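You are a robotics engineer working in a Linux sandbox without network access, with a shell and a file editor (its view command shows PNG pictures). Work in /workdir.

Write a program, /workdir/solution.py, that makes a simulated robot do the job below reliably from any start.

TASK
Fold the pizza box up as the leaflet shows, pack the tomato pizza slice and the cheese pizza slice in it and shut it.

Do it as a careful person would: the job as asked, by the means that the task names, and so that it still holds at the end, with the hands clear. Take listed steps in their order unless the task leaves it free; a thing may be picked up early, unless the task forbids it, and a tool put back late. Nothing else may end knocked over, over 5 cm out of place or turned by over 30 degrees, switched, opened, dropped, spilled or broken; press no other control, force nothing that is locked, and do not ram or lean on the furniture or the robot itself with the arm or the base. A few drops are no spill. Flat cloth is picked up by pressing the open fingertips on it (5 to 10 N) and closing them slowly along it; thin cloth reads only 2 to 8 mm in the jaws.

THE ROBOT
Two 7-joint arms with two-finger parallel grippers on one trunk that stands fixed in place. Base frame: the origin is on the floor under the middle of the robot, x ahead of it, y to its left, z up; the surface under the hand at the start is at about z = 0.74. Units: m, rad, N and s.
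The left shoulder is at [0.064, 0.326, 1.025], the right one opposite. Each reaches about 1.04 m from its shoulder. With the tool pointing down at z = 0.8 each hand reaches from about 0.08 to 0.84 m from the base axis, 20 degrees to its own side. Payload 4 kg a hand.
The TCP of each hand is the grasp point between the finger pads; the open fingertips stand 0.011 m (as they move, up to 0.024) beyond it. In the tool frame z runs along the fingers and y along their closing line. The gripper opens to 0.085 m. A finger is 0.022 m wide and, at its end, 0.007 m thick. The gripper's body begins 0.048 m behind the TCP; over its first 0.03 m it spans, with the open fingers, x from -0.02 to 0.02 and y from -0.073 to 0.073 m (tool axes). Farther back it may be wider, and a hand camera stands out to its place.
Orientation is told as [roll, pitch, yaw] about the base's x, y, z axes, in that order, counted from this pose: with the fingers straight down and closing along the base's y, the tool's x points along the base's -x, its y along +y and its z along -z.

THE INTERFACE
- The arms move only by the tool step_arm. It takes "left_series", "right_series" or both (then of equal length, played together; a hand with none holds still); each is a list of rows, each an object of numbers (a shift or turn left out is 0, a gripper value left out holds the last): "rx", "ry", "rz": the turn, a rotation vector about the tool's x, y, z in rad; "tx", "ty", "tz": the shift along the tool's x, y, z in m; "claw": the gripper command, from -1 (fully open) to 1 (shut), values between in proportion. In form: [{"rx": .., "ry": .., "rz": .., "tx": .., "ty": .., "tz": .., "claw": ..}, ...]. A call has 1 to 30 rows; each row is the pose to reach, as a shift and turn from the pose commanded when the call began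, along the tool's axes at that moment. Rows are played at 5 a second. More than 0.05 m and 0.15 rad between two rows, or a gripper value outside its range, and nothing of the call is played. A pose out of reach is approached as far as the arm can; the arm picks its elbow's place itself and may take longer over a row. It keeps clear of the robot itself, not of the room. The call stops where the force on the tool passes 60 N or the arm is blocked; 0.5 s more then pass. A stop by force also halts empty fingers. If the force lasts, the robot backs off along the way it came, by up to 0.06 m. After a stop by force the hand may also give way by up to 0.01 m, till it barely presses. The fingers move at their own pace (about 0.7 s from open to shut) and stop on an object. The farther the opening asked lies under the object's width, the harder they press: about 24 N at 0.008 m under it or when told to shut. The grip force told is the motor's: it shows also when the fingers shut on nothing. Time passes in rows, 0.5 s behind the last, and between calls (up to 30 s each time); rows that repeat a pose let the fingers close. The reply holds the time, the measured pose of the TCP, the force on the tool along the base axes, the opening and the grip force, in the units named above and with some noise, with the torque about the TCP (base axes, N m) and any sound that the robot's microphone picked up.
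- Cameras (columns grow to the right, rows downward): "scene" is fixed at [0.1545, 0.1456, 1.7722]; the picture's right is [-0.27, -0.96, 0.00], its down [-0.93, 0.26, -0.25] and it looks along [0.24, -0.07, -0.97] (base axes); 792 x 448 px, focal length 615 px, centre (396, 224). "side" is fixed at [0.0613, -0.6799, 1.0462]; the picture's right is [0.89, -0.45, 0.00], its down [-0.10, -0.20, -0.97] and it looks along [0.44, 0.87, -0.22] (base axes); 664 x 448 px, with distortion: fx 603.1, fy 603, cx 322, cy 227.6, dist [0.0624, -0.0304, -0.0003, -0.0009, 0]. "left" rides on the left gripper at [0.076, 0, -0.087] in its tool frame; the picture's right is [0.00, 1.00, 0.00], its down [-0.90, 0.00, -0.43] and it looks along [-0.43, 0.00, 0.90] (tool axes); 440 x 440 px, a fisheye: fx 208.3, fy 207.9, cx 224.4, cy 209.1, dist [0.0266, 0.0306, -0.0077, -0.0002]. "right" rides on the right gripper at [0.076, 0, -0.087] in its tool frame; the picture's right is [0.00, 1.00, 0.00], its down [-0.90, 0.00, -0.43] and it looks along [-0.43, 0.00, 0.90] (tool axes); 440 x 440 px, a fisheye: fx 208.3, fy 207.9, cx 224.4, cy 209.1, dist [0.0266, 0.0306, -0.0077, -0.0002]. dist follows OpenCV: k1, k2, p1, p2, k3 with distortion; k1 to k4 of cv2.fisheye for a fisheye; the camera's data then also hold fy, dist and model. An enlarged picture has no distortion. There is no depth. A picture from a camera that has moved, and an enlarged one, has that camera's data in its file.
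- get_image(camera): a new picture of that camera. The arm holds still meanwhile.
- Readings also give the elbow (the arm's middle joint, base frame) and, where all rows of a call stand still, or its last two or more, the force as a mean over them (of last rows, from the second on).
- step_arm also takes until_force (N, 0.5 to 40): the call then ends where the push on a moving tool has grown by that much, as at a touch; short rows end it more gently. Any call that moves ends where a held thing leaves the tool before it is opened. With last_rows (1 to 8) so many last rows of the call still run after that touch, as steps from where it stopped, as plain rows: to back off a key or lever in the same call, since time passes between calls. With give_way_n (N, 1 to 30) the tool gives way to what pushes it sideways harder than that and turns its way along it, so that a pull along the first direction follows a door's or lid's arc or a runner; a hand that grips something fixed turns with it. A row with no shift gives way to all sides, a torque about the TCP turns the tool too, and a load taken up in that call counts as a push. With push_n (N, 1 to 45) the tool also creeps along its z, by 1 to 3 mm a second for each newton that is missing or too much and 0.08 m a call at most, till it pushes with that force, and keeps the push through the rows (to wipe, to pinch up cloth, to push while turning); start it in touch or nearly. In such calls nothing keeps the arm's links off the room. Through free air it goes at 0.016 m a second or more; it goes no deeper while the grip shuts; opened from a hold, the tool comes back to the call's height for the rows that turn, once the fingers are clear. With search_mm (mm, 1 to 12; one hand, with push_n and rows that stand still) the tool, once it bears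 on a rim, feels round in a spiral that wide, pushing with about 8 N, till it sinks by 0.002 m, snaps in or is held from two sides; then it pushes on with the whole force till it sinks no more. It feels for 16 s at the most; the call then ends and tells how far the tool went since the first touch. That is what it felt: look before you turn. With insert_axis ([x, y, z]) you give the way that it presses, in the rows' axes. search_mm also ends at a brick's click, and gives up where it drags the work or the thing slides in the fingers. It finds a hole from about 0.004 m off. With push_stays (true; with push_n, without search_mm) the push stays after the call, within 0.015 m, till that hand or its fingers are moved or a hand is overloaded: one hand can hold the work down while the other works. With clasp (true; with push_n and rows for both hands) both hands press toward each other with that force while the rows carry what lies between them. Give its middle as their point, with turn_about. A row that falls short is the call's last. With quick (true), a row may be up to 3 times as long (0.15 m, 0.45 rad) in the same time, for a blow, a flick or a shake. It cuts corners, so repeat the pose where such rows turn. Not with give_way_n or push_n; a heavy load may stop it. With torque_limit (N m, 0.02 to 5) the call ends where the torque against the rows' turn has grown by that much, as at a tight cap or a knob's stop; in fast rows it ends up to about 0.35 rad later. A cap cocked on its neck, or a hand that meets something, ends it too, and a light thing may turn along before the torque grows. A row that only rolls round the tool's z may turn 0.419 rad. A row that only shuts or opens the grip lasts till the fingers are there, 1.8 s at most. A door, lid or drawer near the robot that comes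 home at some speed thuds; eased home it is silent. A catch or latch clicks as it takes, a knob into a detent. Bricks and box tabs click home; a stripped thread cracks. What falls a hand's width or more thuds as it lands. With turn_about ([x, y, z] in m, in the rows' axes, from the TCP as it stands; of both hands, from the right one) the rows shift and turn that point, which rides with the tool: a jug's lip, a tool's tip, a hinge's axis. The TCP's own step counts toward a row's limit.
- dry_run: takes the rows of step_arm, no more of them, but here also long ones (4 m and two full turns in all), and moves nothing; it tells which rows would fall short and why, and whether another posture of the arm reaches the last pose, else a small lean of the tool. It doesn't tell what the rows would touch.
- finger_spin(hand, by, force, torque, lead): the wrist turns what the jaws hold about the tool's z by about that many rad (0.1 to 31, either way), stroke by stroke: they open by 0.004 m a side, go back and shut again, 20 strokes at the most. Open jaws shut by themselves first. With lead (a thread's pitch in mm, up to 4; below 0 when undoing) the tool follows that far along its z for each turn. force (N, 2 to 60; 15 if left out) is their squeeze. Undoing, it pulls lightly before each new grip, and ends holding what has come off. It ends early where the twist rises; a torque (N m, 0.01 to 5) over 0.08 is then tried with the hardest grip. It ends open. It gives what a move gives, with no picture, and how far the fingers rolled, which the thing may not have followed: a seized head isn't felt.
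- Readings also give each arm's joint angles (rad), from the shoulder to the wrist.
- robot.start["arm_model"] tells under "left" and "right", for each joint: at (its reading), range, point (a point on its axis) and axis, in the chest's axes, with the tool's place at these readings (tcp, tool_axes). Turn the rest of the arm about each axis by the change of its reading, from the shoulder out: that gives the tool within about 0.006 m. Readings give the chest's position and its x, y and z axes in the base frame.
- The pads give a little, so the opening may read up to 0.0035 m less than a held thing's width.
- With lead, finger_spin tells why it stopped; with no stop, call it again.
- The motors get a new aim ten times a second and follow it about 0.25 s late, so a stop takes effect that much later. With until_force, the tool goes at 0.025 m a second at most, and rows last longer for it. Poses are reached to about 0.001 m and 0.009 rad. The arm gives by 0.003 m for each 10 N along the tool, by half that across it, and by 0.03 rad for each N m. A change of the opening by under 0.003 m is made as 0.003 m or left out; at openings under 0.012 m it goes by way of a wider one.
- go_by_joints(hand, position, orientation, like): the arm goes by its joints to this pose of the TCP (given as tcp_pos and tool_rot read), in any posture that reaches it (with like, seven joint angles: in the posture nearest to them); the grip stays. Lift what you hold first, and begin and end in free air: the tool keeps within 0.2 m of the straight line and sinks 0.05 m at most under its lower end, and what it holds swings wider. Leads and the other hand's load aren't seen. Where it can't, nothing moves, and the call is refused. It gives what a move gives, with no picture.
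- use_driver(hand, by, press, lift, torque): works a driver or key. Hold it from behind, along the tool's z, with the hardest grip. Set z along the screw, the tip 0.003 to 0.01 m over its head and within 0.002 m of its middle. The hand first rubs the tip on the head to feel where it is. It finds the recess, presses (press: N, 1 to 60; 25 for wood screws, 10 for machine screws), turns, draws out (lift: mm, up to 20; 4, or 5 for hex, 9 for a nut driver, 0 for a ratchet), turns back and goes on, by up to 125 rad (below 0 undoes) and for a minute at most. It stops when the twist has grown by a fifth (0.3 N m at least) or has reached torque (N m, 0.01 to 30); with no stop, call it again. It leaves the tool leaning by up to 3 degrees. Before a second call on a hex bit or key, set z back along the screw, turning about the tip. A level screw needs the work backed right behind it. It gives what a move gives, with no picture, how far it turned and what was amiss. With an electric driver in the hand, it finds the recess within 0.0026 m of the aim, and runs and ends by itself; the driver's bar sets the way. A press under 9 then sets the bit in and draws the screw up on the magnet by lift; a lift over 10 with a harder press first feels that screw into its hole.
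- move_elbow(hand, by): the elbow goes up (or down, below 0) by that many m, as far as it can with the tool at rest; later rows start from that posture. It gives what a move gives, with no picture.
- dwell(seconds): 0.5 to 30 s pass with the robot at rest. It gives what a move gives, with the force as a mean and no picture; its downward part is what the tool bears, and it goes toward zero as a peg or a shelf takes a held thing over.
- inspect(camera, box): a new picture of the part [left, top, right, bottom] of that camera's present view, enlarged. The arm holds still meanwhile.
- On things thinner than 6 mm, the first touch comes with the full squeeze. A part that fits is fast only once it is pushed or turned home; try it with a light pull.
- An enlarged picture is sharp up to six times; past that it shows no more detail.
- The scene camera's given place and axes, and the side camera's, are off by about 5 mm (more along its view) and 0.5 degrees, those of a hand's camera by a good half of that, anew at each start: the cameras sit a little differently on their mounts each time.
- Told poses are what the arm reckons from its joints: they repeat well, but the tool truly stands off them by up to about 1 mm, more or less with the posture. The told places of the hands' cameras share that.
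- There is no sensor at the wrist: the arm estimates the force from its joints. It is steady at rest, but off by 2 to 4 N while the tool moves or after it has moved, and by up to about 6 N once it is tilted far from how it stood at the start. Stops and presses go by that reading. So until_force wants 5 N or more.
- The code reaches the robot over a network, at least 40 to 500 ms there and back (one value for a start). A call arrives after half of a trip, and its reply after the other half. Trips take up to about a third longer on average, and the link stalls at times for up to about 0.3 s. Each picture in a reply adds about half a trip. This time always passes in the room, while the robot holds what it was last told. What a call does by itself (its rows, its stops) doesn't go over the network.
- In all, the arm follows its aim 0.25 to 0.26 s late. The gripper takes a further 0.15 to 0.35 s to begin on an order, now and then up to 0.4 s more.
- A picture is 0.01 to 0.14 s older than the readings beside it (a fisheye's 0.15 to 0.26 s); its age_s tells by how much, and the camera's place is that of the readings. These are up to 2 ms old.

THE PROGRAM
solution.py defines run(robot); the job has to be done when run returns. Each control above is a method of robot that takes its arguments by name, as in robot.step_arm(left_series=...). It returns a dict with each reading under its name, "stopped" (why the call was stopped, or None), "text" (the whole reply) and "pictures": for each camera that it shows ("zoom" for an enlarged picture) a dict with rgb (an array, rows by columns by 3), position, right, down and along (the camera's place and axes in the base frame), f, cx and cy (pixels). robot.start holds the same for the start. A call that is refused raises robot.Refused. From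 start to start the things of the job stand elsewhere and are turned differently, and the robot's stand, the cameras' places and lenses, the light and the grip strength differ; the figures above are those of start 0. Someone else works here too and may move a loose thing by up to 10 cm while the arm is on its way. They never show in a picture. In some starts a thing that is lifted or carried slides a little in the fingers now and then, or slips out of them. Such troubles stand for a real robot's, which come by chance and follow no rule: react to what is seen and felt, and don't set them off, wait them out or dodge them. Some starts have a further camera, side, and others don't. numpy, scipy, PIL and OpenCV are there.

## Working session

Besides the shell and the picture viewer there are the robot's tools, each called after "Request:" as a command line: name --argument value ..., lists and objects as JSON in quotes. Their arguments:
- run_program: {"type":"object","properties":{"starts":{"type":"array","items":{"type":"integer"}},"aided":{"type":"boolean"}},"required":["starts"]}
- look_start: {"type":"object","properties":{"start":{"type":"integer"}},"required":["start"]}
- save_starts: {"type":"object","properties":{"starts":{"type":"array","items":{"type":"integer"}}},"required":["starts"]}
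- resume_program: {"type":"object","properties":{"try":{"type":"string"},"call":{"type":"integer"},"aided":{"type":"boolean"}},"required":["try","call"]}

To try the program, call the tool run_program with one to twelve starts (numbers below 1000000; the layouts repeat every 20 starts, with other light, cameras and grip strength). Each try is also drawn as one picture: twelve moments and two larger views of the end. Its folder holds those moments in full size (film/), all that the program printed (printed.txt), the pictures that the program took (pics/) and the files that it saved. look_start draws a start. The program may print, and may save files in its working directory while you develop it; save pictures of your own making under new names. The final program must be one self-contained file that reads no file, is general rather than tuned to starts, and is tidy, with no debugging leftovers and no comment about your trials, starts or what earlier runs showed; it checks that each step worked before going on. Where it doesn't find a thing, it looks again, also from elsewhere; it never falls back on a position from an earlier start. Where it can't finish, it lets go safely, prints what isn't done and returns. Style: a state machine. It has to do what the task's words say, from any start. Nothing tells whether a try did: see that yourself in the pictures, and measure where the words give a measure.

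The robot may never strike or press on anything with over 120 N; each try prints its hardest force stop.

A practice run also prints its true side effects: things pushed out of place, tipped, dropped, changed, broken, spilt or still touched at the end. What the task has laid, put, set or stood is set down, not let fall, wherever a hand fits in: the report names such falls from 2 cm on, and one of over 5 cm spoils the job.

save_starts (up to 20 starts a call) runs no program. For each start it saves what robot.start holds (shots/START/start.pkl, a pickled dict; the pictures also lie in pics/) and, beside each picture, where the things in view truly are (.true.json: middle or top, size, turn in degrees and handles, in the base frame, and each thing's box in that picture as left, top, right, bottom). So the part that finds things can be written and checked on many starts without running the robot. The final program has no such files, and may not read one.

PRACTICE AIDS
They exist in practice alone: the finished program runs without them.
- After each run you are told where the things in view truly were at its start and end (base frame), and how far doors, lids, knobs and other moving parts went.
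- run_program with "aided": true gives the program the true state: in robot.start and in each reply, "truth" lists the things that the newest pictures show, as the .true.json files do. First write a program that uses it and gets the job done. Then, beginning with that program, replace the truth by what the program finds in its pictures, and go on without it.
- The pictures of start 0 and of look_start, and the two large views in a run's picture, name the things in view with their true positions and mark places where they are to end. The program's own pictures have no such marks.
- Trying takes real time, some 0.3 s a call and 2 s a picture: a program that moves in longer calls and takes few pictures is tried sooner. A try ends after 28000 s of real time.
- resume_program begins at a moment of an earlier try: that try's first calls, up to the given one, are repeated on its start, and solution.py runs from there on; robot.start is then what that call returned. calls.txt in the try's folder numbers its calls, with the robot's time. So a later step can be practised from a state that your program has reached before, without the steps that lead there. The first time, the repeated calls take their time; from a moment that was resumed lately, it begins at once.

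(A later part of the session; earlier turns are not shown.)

```bash
cd /workdir; ls; cat p/1_motion.py; ls p w
```

```text
__pycache__
lp.sh
mk.sh
p
pics
runs
shots
solution.py
start0
w
"""Fold a pizza box, pack two slices in it and shut it.

Lengths are in mm and angles in degrees. The box frame has its origin on the table under the middle
of the base panel, +Y toward the lid and +X toward the side that is farther from the robot.
"""
import re
from collections import namedtuple
from enum import Enum

import cv2
import numpy as np
from scipy import ndimage
from scipy.spatial.transform import Rotation

X, Y, Z = np.eye(3)
TABLE = 740.0
DOWN = np.diag([-1.0, 1.0, -1.0])


class Trouble(Exception):
    """A step did not go as planned."""


def cos(angle):
    return np.cos(np.radians(angle))


def sin(angle):
    return np.sin(np.radians(angle))


def spin(axis, angle):
    """The matrix of a turn about a unit axis."""
    return cv2.Rodrigues(np.asarray(axis, float) * np.radians(angle))[0]


def rotvec(matrix):
    return Rotation.from_matrix(matrix).as_rotvec()


def unit(vector):
    return vector / np.linalg.norm(vector)


def tool(camera, lean_x=0.0, lean_y=0.0):
    """Tool axes with the fingers down, the camera toward an azimuth and the wrist leaning toward +X and +Y."""
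    up = unit(np.array([np.tan(np.radians(lean_x)), np.tan(np.radians(lean_y)), 1.0]))
    axis = np.cross(Z, up)
    lean = Rotation.from_rotvec(axis / np.sinc(np.arccos(up[2]) / np.pi)).as_matrix()
    return lean @ spin(Z, camera - 180) @ DOWN


def tip_length(opening):
    """How far the fingertips stand beyond the TCP."""
    return np.interp(opening, [0, 10, 20, 30, 40, 50, 60, 70, 85],
                     [23.8, 24.3, 24.3, 23.7, 22.5, 20.9, 18.7, 16.0, 10.9])


Aim = namedtuple('Aim', 'point axes opening')


def shifted(aim, shift):
    return aim._replace(point=aim.point + shift)


class Frame:
    """A level frame on the table; it makes hand poses from places given in it."""

    def __init__(self, x, y, yaw, z=TABLE):
        self.origin = np.array([x, y, z], float)
        self.yaw = yaw
        self.axes = spin(Z, yaw)

    def world(self, points):
        return np.asarray(points, float) @ self.axes.T + self.origin

    def local(self, points):
        return (np.asarray(points, float) - self.origin) @ self.axes

    def tips(self, point, axes, opening):
        """The middle between the two fingertips at a point."""
        return Aim(self.world(point - axes[:, 2] * tip_length(opening)), self.axes @ axes, opening)

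    def pad(self, point, axes, opening, side):
        """The inner tip edge of the finger that lies toward `side` at a point."""
        toward = axes[:, 1] * np.sign(axes[:, 1] @ side)
        return self.tips(point - toward * opening / 2, axes, opening)


ROBOT = Frame(0, 0, 0)


# ---------------------------------------------------------------- moving the arms

class Hand:
    """One hand: its last command and its readings."""

    def __init__(self, rig, name):
        self.rig, self.name = rig, name
        self.aim = Aim(self.point, self.axes, min(85.0, self.opening))

    def read(self, key):
        return np.array(self.rig.reply[f'{self.name}_{key}'])

    @property
    def point(self):
        return self.read('tcp_pos') * 1000

    @property
    def axes(self):
        return Rotation.from_euler('xyz', self.read('tool_rot')).as_matrix() @ DOWN

    @property
    def opening(self):
        return float(self.read('opening')) * 1000

    @property
    def give(self):
        """How far the hand has been pushed off its commanded place."""
        return self.point - self.aim.point

    def go(self, *way, **options):
        return self.rig.move({self: way}, **options)

    def grip(self, opening):
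        self.go(self.aim._replace(opening=opening), rest=4)


def split(start, way, step, turn):
    """Rows from a start through the aims of a way, none longer than step and turn."""
    rows = []
    for aim in way:
        shift, twist = aim.point - start.point, rotvec(start.axes.T @ aim.axes)
        count = int(np.ceil(max(np.linalg.norm(shift) / step, np.linalg.norm(twist) / np.radians(turn), 1e-6)))
        for part in np.arange(1, count + 1) / count:
            axes = start.axes @ Rotation.from_rotvec(twist * part).as_matrix()
            rows.append(Aim(start.point + shift * part, axes, aim.opening))
        start = aim
    return rows


class Rig:
    """Both arms, moved through lists of aims."""

    def __init__(self, robot):
        self.robot, self.reply = robot, robot.start
        self.left, self.right = self.hands = Hand(self, 'left'), Hand(self, 'right')
        self.clicks = 0

    def call(self, name, **arguments):
        try:
            self.reply = getattr(self.robot, name)(**arguments)
        except self.robot.Refused as refusal:
            raise Trouble(f'{name} was refused: {refusal}') from None
        self.clicks += str(self.reply.get('heard', '')).count('click')
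        return self.reply['stopped']

    def dwell(self, seconds):
        self.call('dwell', seconds=seconds)

    def send(self, rows, **options):
        """Play one call of rows and return why it stopped, if it did."""
        for hand, aims in rows.items():
            series = options[f'{hand.name}_series'] = []
            for aim in aims:
                shift = (aim.point - hand.aim.point) @ hand.aim.axes / 1000
                twist = rotvec(hand.aim.axes.T @ aim.axes)
                claw = np.clip(1 - aim.opening / 42.5, -1, 1)
                series.append(dict(zip(('tx', 'ty', 'tz', 'rx', 'ry', 'rz', 'claw'),
                                       map(float, (*shift, *twist, claw)))))
        stopped = self.call('step_arm', **options)
        for hand, aims in rows.items():
            hand.aim = aims[-1]
        short = [hand for hand in rows if np.linalg.norm(hand.give) > 30
                 or np.linalg.norm(rotvec(hand.aim.axes.T @ hand.axes)) > 0.12]
        for hand in self.hands if stopped else short:
            hand.aim = Aim(hand.point, hand.axes, hand.aim.opening)
        if short and not stopped:
            raise Trouble(f'the {short[0].name} hand fell short of its pose')
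        return stopped

    def move(self, ways, step=40.0, turn=7.5, rest=0, carrying=False, **options):
        """Move the hands along their ways together; tell whether a touch ended the move early.

        Card that springs off a finger stops a call like a dropped load, and a stop relaxes both arms.
        Unless something is being carried, the idle hand then takes up its press again and the move goes on.
        """
        rows = {hand: split(hand.aim, way, step, turn) for hand, way in ways.items()}
        idle = {hand: hand.aim for hand in self.hands if hand not in ways}
        count = max(map(len, rows.values())) + rest
        rows = {hand: aims + aims[-1:] * (count - len(aims)) for hand, aims in rows.items()}
        while any(rows.values()):
            stopped = self.send({hand: aims[:30] for hand, aims in rows.items()}, **options)
            if not stopped:
                rows = {hand: aims[30:] for hand, aims in rows.items()}
                continue
            if 'left the tool' not in stopped and 'until_force' in options:
                return True
            if 'left the tool' not in stopped or carrying:
                raise Trouble(stopped)
            for hand, aim in idle.items():
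                if np.linalg.norm(aim.point - hand.aim.point) > 2:
                    self.send({hand: split(hand.aim, [aim], 6, turn)})
            row = re.search(r'row (\d+)', stopped)
            rows = {hand: aims[min(int(row.group(1)) if row else 30, len(aims)) - 1:] for hand, aims in rows.items()}
            leads = {hand: split(hand.aim, aims[:1], step, turn) for hand, aims in rows.items()}
            count = max(map(len, leads.values()))
            rows = {hand: leads[hand] + aims[:1] * (count - len(leads[hand])) + aims[1:]
                    for hand, aims in rows.items()}
        return False

    def swing(self, hand, aim, posture):
        """Go to an aim by the joints, in the posture nearest to the given one."""
        orientation = Rotation.from_matrix(aim.axes @ DOWN).as_euler('xyz')
        self.call('go_by_joints', hand=hand.name, position=(aim.point / 1000).tolist(),
                  orientation=orientation.tolist(), like=list(posture))
        hand.aim = aim._replace(opening=hand.aim.opening)
p:
1_motion.py
t_survey.py

w:
a.png
all0.png
all1.png
b.png
e1.py
e10.py
e11.py
e12.py
e13.py
e14.py
e15.py
e16.py
e17.py
e18.py
e19.py
e2.py
e3.py
e4.py
e5.py
e6.py
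e7.py
e8.py
e9.py
geo.py
k1.py
k2.py
lay.py
lib.py
m1.py
m2.py
mont.py
st.py
t1.py
t2.py
util.py
```

```bash
cd /workdir; cat w/st.py; cat mk.sh lp.sh
```

```text
def hold(b, h, P, R, depth=16, w=0):
    F = b.F
    b.go(h, tip_pose(F, [P[0], P[1], 70], R, w), tip_pose(F, [P[0], P[1], 12], R, w))
    b.go(h, tip_pose(F, [P[0], P[1], 3 - depth], R, w), v=0.005)
    b.log('hold', h)
def unhold(b, h, z=80):
    b.go(h, (h.p + Z * 0.02, h.R), (np.r_[h.p[:2], 0.74 + (z + 24) / 1000], h.R))

def fold_side(b, h, cam, sg, y1, y2, top, dwell=0):
    F = b.F; u = X * sg; R = ori(cam, 6 * sg); w = 50
    P = lambda d, z, y: edge_pose(F, [sg * (81.5 + d), y, z], R, w, u)
    b.go(h, P(54, 70, y1))
    for k in range(3):
        b.go(h, P(54, 8, y1)); b.go(h, P(53, -1.8, y1), P(33, -1.8, y1), v=.004)
        b.go(h, *[P(34 * cs(t), 45 * sn(t) - 2, y1) for t in range(4, 37, 4)])
        e = (h.pos - h.p) @ F.R @ u * 1000
        b.log('arc', h)
        b.go(h, P(54, 26, y1))
        if e > 3: break
    b.go(h, P(54, 12, y2)); b.go(h, P(53, 1.5, y2), P(40, 1.5, y2), v=.005)
    arc = lambda t: P((40 - min(t, 90) / 30) * cs(t) + 1.5 * sn(t), 1.5 + (40 - min(t, 90) / 30) * sn(t) + 1.5 * (t > 120), y2)
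    b.go(h, *[arc(t) for t in np.linspace(6, top, 28)], hold=2); b.log('pressed', h)
    if dwell: b.take(b.robot.dwell(seconds=dwell))
    b.truth(('side',))
    b.go(h, *[arc(t) for t in np.linspace(top, 85, 6)[1:]], P(8, 70, y2)); b.truth(('side',))

def fold_ear(b, h, cam, sx, sy, shut=28, dwell=8, z=8):
    F = b.F; w = 45; u = X * sx
    R0, R1 = ori(cam), ori(cam, 4 * sx)
    O = lambda a, c, zz=z, w=w: edge_pose(F, [sx * (81.5 - a), sy * (83.2 + c + 11), zz], R1, w, u)
    P = lambda a, c, w, zz=15: edge_pose(F, [sx * (81.5 - a), sy * (83.2 + c + 11), zz], R0, w, u)
    b.go(h, O(-32, 25, 70, 55), hold=1)
    b.go(h, O(-32, 25, z, 55), v=.02)
    b.go(h, O(-10, 25, z, 45), O(25, 25), O(38, 15), O(42, -2), v=.008, hold=1); b.log('swept', h); b.truth(('side',))
    b.go(h, O(42, 38), O(42, 38, 68), P(-10, 45, w, 68), P(-10, 45, w), v=.02)
    b.go(h, P(-10, -8, w), P(-1, -9, 40), v=.01); b.go(h, P(-1, -36, 40), v=.008); b.log('in', h); b.truth(('side',))
    b.go(h, *[P(-1, -36, w) for w in np.linspace(40, shut, 4)], hold=4); b.log('pinched', h)
    if dwell: b.take(b.robot.dwell(seconds=dwell))
    b.truth(('side',))
    b.go(h, P(-1, -36, 40), hold=2)
    b.go(h, P(-1, -9, 40), P(-6, 12, 44), P(-6, 12, 44, 75), v=.012); b.truth(('side',))

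def raise_front(b, h, cam, x=0):
    F = b.F; u = -Y; R = ori(cam, 0, -6); w = 50
    Q = lambda d, z, w=w: edge_pose(F, [x, -86.5 - d, z], R, w, u)
    P = lambda d, z, w=w: Q(51.5 + d, z, w)
    b.go(h, P(54, 75))
    for k in range(3):
        b.go(h, P(54, 8)); b.go(h, P(53, -1.8), P(35, -1.8), v=.004)
        b.go(h, *[P(35 * cs(t), 45 * sn(t) - 2) for t in range(4, 37, 4)], Q(77, 28), Q(74, 31), hold=2)
        e = (h.pos - h.p) @ F.R @ u * 1000
        b.log('arc', h); b.truth(('side',))
        b.go(h, Q(106, 31)); b.truth(('side',))
        if e > 3: break
    b.go(h, Q(106, 12), Q(105, 1), Q(93, 1), v=.005)
    b.go(h, *[Q(90 * cs(t), 90 * sn(t) - 12) for t in np.linspace(12, 58, 16)]); b.log(f'raise', h); b.truth(('side',))
    b.go(h, *[Q(79 * cs(t), 79 * sn(t) + 1.5) for t in np.linspace(58, 104, 16)]); b.log(f'raise', h); b.truth(('side',))
    b.go(h, Q(20, 80, 65), Q(64, 72, 65), Q(64, 60, 65), v=.012); b.truth(('side',))
    for d, z in ((24, 62), (10, 65), (-7, 66), (-15, 65), (-22, 62), (-27, 55), (-28, 47)):
        b.go(h, Q(d, z, 65), v=.003); b.log(f'crease {d}', h); b.truth(('side',))
    b.zoom('side', [0, -86, 40], 300)
    b.take(b.robot.dwell(seconds=10))
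    b.go(h, Q(-26, 60, 65), Q(-10, 80, 65), Q(20, 110, 65), v=.012); b.truth(('side',)); b.zoom('side', [0, -86, 40], 300)

def roll_front(b, h, cam, x=0):
    F = b.F; R = ori(cam)
    B = lambda d, z, w: edge_pose(F, [x, -86.5 - d, z], R, w, Y)
    b.go(h, B(50, 110, 50), B(50, 70, 50), v=.02)
    for d, z, w in ((20, 70, 50), (-5, 67, 50), (-22, 60, 50), (-28, 50, 45), (-27, 40, 40), (-27, 40, 28), (-22, 30, 23), (-15, 23, 16), (-9, 20, 11)):
        b.go(h, B(d, z, w), v=.004, hold=2); b.log(f'roll {d} {z}', h); b.truth(('side',))
    b.zoom('side', [0, -86, 40], 300)
    r = b.go(h, B(-4, 18, 0), hold=4); b.truth(('side',))
    b.go(h, B(-20, 20, 34), hold=4); b.go(h, B(-20, 90, 34)); b.truth(('side',)); b.zoom('side', [0, -86, 40], 300)

def axes(back, close, cam):
    """tool whose wrist lies along back, closing along close, camera toward cam"""
    z = -np.array(back, float); z /= np.linalg.norm(z)
    x = np.cross(close, z); x /= np.linalg.norm(x)
    x *= np.sign(x @ cam)
    return np.column_stack([x, np.cross(z, x), z])

def tilt_box(b, h, top=70, dwell=0):
    F = b.F; R = ori(0); P = np.array([40, -83.2, 18.0]); C = np.array([0, 86.5, 0])
    b.go(h, tip_pose(F, P + Z * 70, R, 35)); b.go(h, tip_pose(F, P, R, 35), v=.02); b.go(h, tip_pose(F, P, R, 0), hold=3)
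    at = lambda t: tip_pose(F, C + rx(-t) @ (P - C), rx(-t) @ R, 0)
    b.go(h, *[at(t) for t in np.linspace(5, top, 14)], hold=3); b.log('tilted', h); b.truth(('side',))
    if dwell: b.take(b.robot.dwell(seconds=dwell))
    b.go(h, *[at(t) for t in np.linspace(top, 0, 15)[1:]], hold=1); b.log('down', h); b.truth(('side',))
    b.go(h, tip_pose(F, P, R, 35), hold=3); b.go(h, tip_pose(F, P + Z * 80, R, 35))

def pinch_front(b, h):
    F = b.F; R = ori(180, -22); P = np.array([-35, -83.2, 20.0])
    b.go(h, tip_pose(F, P - R[:, 2] * 70, R, 35)); b.go(h, tip_pose(F, P, R, 35), v=.02); b.go(h, tip_pose(F, P, R, 0), hold=3)

def lid_axes(e): return np.array([0, cs(e), sn(e)]), np.array([0, -sn(e), cs(e)])
def fold_wing(b, h, sx, e0, top=110, psi=12):
    F = b.F; x = X * sx
    def R_(e, t):
        a, n = lid_axes(e); u = x * cs(t) + n * sn(t)
        return axes(a * cs(psi) + u * sn(psi), n * cs(t) - x * sn(t), -u)
    def push(e, up=0):
        R = R_(max(e, 72), 0); E = np.array([sx * 107, 86.5 + 2, 1.5]) + 198 * lid_axes(e)[0]
        return edge_pose(F, E + R[:, 2] * (30 - up), R, 50, Y)
    def grip(t, w, up=0):
        a, n = lid_axes(100); u = x * cs(t) + n * sn(t); R = R_(100, t)
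        return tip_pose(F, np.array([0, 88, 49.6]) + x * 77.2 + a * 116 + u * 22 - R[:, 2] * up, R, w)
    p, R, c = push(e0); out = F.R @ Y * 0.025
    b.go(h, (np.r_[(p + out)[:2], 1.04], R, c)); b.go(h, (p + out, R, c))
    b.go(h, *[push(e) for e in np.linspace(e0, 97, 14)], v=.02, hold=1); b.log('upright', h); b.truth(('side',))
    b.go(h, *[grip(0, w) if w == 0 else edge_pose(F, F.b(grip(0, 0)[0]) + R_(100, 0)[:, 2] * 24 + lid_axes(100)[1] * -1.5, R_(100, 0), w, Y) for w in (38, 26, 14, 0)], hold=3); b.log('gripped', h); b.truth(('side',))
    b.zoom('side', [0, 86, 150], 400)
    b.go(h, *[grip(t, 0) for t in np.linspace(7, top, 16)], hold=10); b.log('twisted', h); b.truth(('side',))
    b.zoom('side', [0, 86, 150], 400)
    b.go(h, *[grip(t, 0) for t in np.linspace(top, 65, 7)[1:]]); b.go(h, grip(65, 24), hold=3); b.log('open', h); b.truth(('side',))
    b.go(h, grip(65, 24, 110)); b.truth(('side',))


class Wing:
    def __init__(s, F, sx, e):
        s.F = F; s.x = X * sx; s.a, s.n = lid_axes(e); s.C = np.array([0, 86.5, 1.5]) + s.x * 77.2
    def u(s, t): return s.x * cs(t) + s.n * sn(t)
    def R(s, t, psi): return axes(s.a * cs(psi) + s.u(t) * sn(psi), s.u(t + 90), -s.u(t))
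    def grip(s, t, w, up=0, psi=30, S=174, U=22):
        R = s.R(t, psi)
        return tip_pose(s.F, s.C + s.a * S + s.u(t) * U - R[:, 2] * up, R, w)
    def at(s, xo, h, w, rho=0, up=0, psi=22, S=174):
        """finger B's inner tip edge at xo outboard of the crease and h over the lid"""
        R = s.R(-rho, psi)
        return edge_pose(s.F, s.C + s.a * S + s.x * xo + s.n * h - R[:, 2] * up, R, w, s.n)

def lid_angle(b):
    T = b.truth(('side', 'scene')); return T['pizza box back wall']['now'] + T['pizza box lid']['now'] * 0.75

def twist_wing(b, h, sx, top=125, dwell=8):
    W = Wing(b.F, sx, lid_angle(b))
    b.dry(h, W.grip(0, 70, 70), *[W.grip(t, 0) for t in range(0, top + 1, 25)])
    p, R, c = W.grip(0, 70, 70)
    b.go(h, (np.r_[p[:2], max(p[2], h.p[2])], R, c), (p, R, c)); b.go(h, W.grip(0, 70), v=.02)
    b.go(h, W.grip(0, 0), hold=4); b.log('gripped', h); b.truth(('side',))
    b.go(h, *[W.grip(t, 0) for t in np.linspace(7, top, 18)], hold=1); b.log('twisted', h); b.truth(('side',))
    b.zoom('side', [0, 200, 100], 400)
    b.take(b.robot.dwell(seconds=dwell))
    b.go(h, *[W.grip(t, 0) for t in np.linspace(top, 78, 7)[1:]]); b.go(h, W.grip(78, 24), hold=3); b.log('open', h); b.truth(('side',))
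    b.go(h, W.grip(78, 24, 70)); b.truth(('side',))

def pinch_wing(b, h, sx, shut=12, dwell=8):
    W = Wing(b.F, sx, lid_angle(b))
    b.go(h, W.at(30, 50, 70, 10, 60), W.at(30, 50, 70, 25, 60)); b.go(h, W.at(30, 48, 70, 25), v=.02); b.log('in', h); b.truth(('side',))
    for xo, hh, w, rho in ((26, 36, 48, 25), (14, 34, 42, 20), (2, 32, 37, 10), (-8, 28, 30, 0), (-10, 20, 22, 0), (-10, shut - 2, shut, 0)):
        b.go(h, W.at(xo, hh, w, rho), v=.004, hold=3); b.log(f'at {xo} {hh}', h); b.truth(('side',))
    b.zoom('side', [0, 200, 100], 400)
    b.take(b.robot.dwell(seconds=dwell))
    b.go(h, W.at(-10, 34, 40), hold=3); b.go(h, W.at(25, 34, 40), v=.01); b.go(h, W.at(25, 34, 40, 0, 70)); b.truth(('side',))

def fold_panel(b, h, cam, u, hinge, dp, v1, v2, top, dwell=10, lean=(0, 0)):
    """u outward, hinge its distance along u, v1/v2 points on the centre line for strut and arc"""
    F = b.F; w = 50; R1 = ori(cam, 6 * u[0], 6 * u[1]); R2 = ori(cam, 6 * u[0] + lean[0], 6 * u[1] + lean[1])
    P = lambda d, z: edge_pose(F, np.r_[v1, z] + u * (hinge + d), R1, w, u)
    Q = lambda d, z: edge_pose(F, np.r_[v2, z] + u * (hinge + d), R2, w, u)
    b.go(h, P(dp + 6, 70))
    for k in range(3):
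        b.go(h, P(dp + 6, 8)); b.go(h, P(dp + 5, -1.8), P(dp - 14, -1.8), v=.004); b.log('strut', h)
        b.go(h, *[P((dp - 13) * cs(t), (dp - 3) * sn(t) - 2) for t in range(4, 41, 4)])
        e = (h.pos - h.p) @ F.R @ u * 1000
        b.log('arc', h); b.truth(('side',))
        b.go(h, P(dp + 6, 26))
        if e > 3: break
    b.go(h, Q(dp + 6, 14)); b.go(h, Q(dp + 5, 3), Q(dp - 8, 3), v=.005)
    r = lambda t: dp - 8 - min(t, 90) / 30
    arc = lambda t: Q(r(t) * cs(t) + 1.5 * sn(t), 1.5 + r(t) * sn(t) + 1.5 * (t > 120))
    b.go(h, *[arc(t) for t in np.linspace(8, top, 28)], hold=2); b.log('pressed', h)
    if dwell: b.take(b.robot.dwell(seconds=dwell))
    b.truth(('side', 'scene'))
    b.go(h, *[arc(t) for t in np.linspace(top, min(85, top - 40), 6)[1:]], Q(15, 70)); b.truth(('side', 'scene'))

def hold_lid(b, h, x, y, R, depth=16):
    F = b.F; s = y - 86.5
    P = lambda e, dz=0: tip_pose(F, [x, 86.5 + s * cs(e), 3 + s * sn(e) + dz], R, 0)
    p, _, c = P(50)
    b.go(h, (np.r_[h.p[:2], max(p[2], h.p[2])], h.R, c), (np.r_[p[:2], max(p[2], h.p[2])], R, c), P(50))
    b.go(h, *[P(e) for e in np.linspace(45, 3, 12)]); b.go(h, P(0, -depth), v=.005); b.log('hold', h)
    T = b.truth(('side', 'scene', 'left', 'right'))
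    c = np.array(T['pizza box lid']['centre']); yaw = T['pizza box']['yaw']
    c = c - rz(yaw) @ Y * 0.2163; b.F = Frame(c[0], c[1], yaw); print('   frame shift', F.b(b.F.o), yaw)
    return lambda: (b.go(h, P(0), *[P(e) for e in np.linspace(5, 50, 10)]), b.go(h, (h.p + Z * 0.03, h.R)))

def lid_point(E, s, off):
    beta = min(90, 0.9 * E + 3); a, n = lid_axes(E)
    return np.array([0, 86.5, 1.5]) + 48.1 * lid_axes(beta)[0] + a * s - n * (1.5 + off)

def close_lid(b, e_tuck=21, s_tuck=50):
    F = b.F; L, R = b.L, b.Rr
    T = lambda tag, h=L: (b.log(tag, h), b.truth(('side', 'scene')))
    Rh = ori(-90, 0, -40)
    ball = lambda P, Rr, w=40: tip_pose(F, P + Rr[:, 2] * 9.5, Rr, w)
    b.go(R, ball(np.array([0, -110, 120]), Rh), ball(np.array([0, -84, 70]), Rh)); b.go(R, ball(np.array([0, -83, 60 - 8]), Rh), v=.004); T('hold', R)
    def push(E, s=145, off=9.5):
        Rr = ori(90, 0, np.interp(E, [95, 140], [25, 0]))
        if E < 65: return ball(lid_point(E, 163, 0) + Rr[:, 2] * 16 + Rr[:, 0] * 11 + Y * (off - 9.5), Rr)
        return ball(lid_point(E, s, off), Rr)
    p, Rr, c = push(20, off=30)
    b.go(L, (p + Z * 0.12, Rr, c), (p, Rr, c))
    b.go(L, *[push(E) for E in np.linspace(20, 90, 20)]); T('upright')
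    b.go(L, *[push(E) for E in np.linspace(94, 130, 10)]); T('130')
    b.go(L, *[push(E, s) for E, s in zip(np.linspace(131, 142, 12), np.linspace(137, s_tuck, 12))]); T('142')
    b.zoom('side', [0, 0, 80], 350)
    Rt = ori(-90, 0, -15)
    b.go(R, ball(np.array([0, -90, 66]), Rh), ball(np.array([0, -130, 80]), Rt))
    b.go(L, *[push(E, s_tuck) for E in np.linspace(145, 180 - e_tuck, 6)], hold=2); T('tuck height')
    b.zoom('side', [0, 0, 80], 350)
    for y, z in ((-112, 72), (-100, 68), (-90, 64), (-80, 63)):
        b.go(R, ball(np.array([0, y, z]), Rt), v=.005, hold=1); T(f'tuck {y}', R)
    b.zoom('side', [0, 0, 80], 350)
    for E in (164, 169, 174):
        b.go(L, push(E, s_tuck), v=.002, hold=2); T(f'down {E}')
    b.zoom('side', [0, 0, 80], 350)
    b.go(R, ball(np.array([0, -125, 70]), Rt), v=.01); T('away', R)
    b.go(L, push(183, s_tuck), v=.002, hold=2); T('down')
    b.go(L, F.pose([0, 38, 110], ori(90))); T('free')
    b.go(R, F.pose([0, -200, 150], ori(-90)))
    b.go(L, F.pose([0, -50, 110], ori(90)), F.pose([0, -50, 70], ori(90))); b.go(L, F.pose([0, -50, 46], ori(90)), v=.003, hold=2); T('pressed')
    b.take(b.robot.dwell(seconds=15))
    b.go(L, F.pose([0, -50, 130], ori(90)), v=.01); T('free')
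    b.take(b.robot.dwell(seconds=30)); T('later')
    b.zoom('side', [0, 0, 50], 300)
#!/bin/bash
cat /workdir/w/lib.py /workdir/w/st.py /workdir/w/$1.py > /workdir/solution.py && python3 -m py_compile /workdir/solution.py
#!/bin/bash
cat $(ls -d /workdir/runs/* | tail -1)/printed.txt | sed 's/ q \[.*//' | awk '{ if ($0 ~ /^\[/) printf "\n%s", $0; else printf " |%s", $0 } END {print ""}' | sed 's/   */ /g; s/TRUTH //g' | tail -${1:-100}
```

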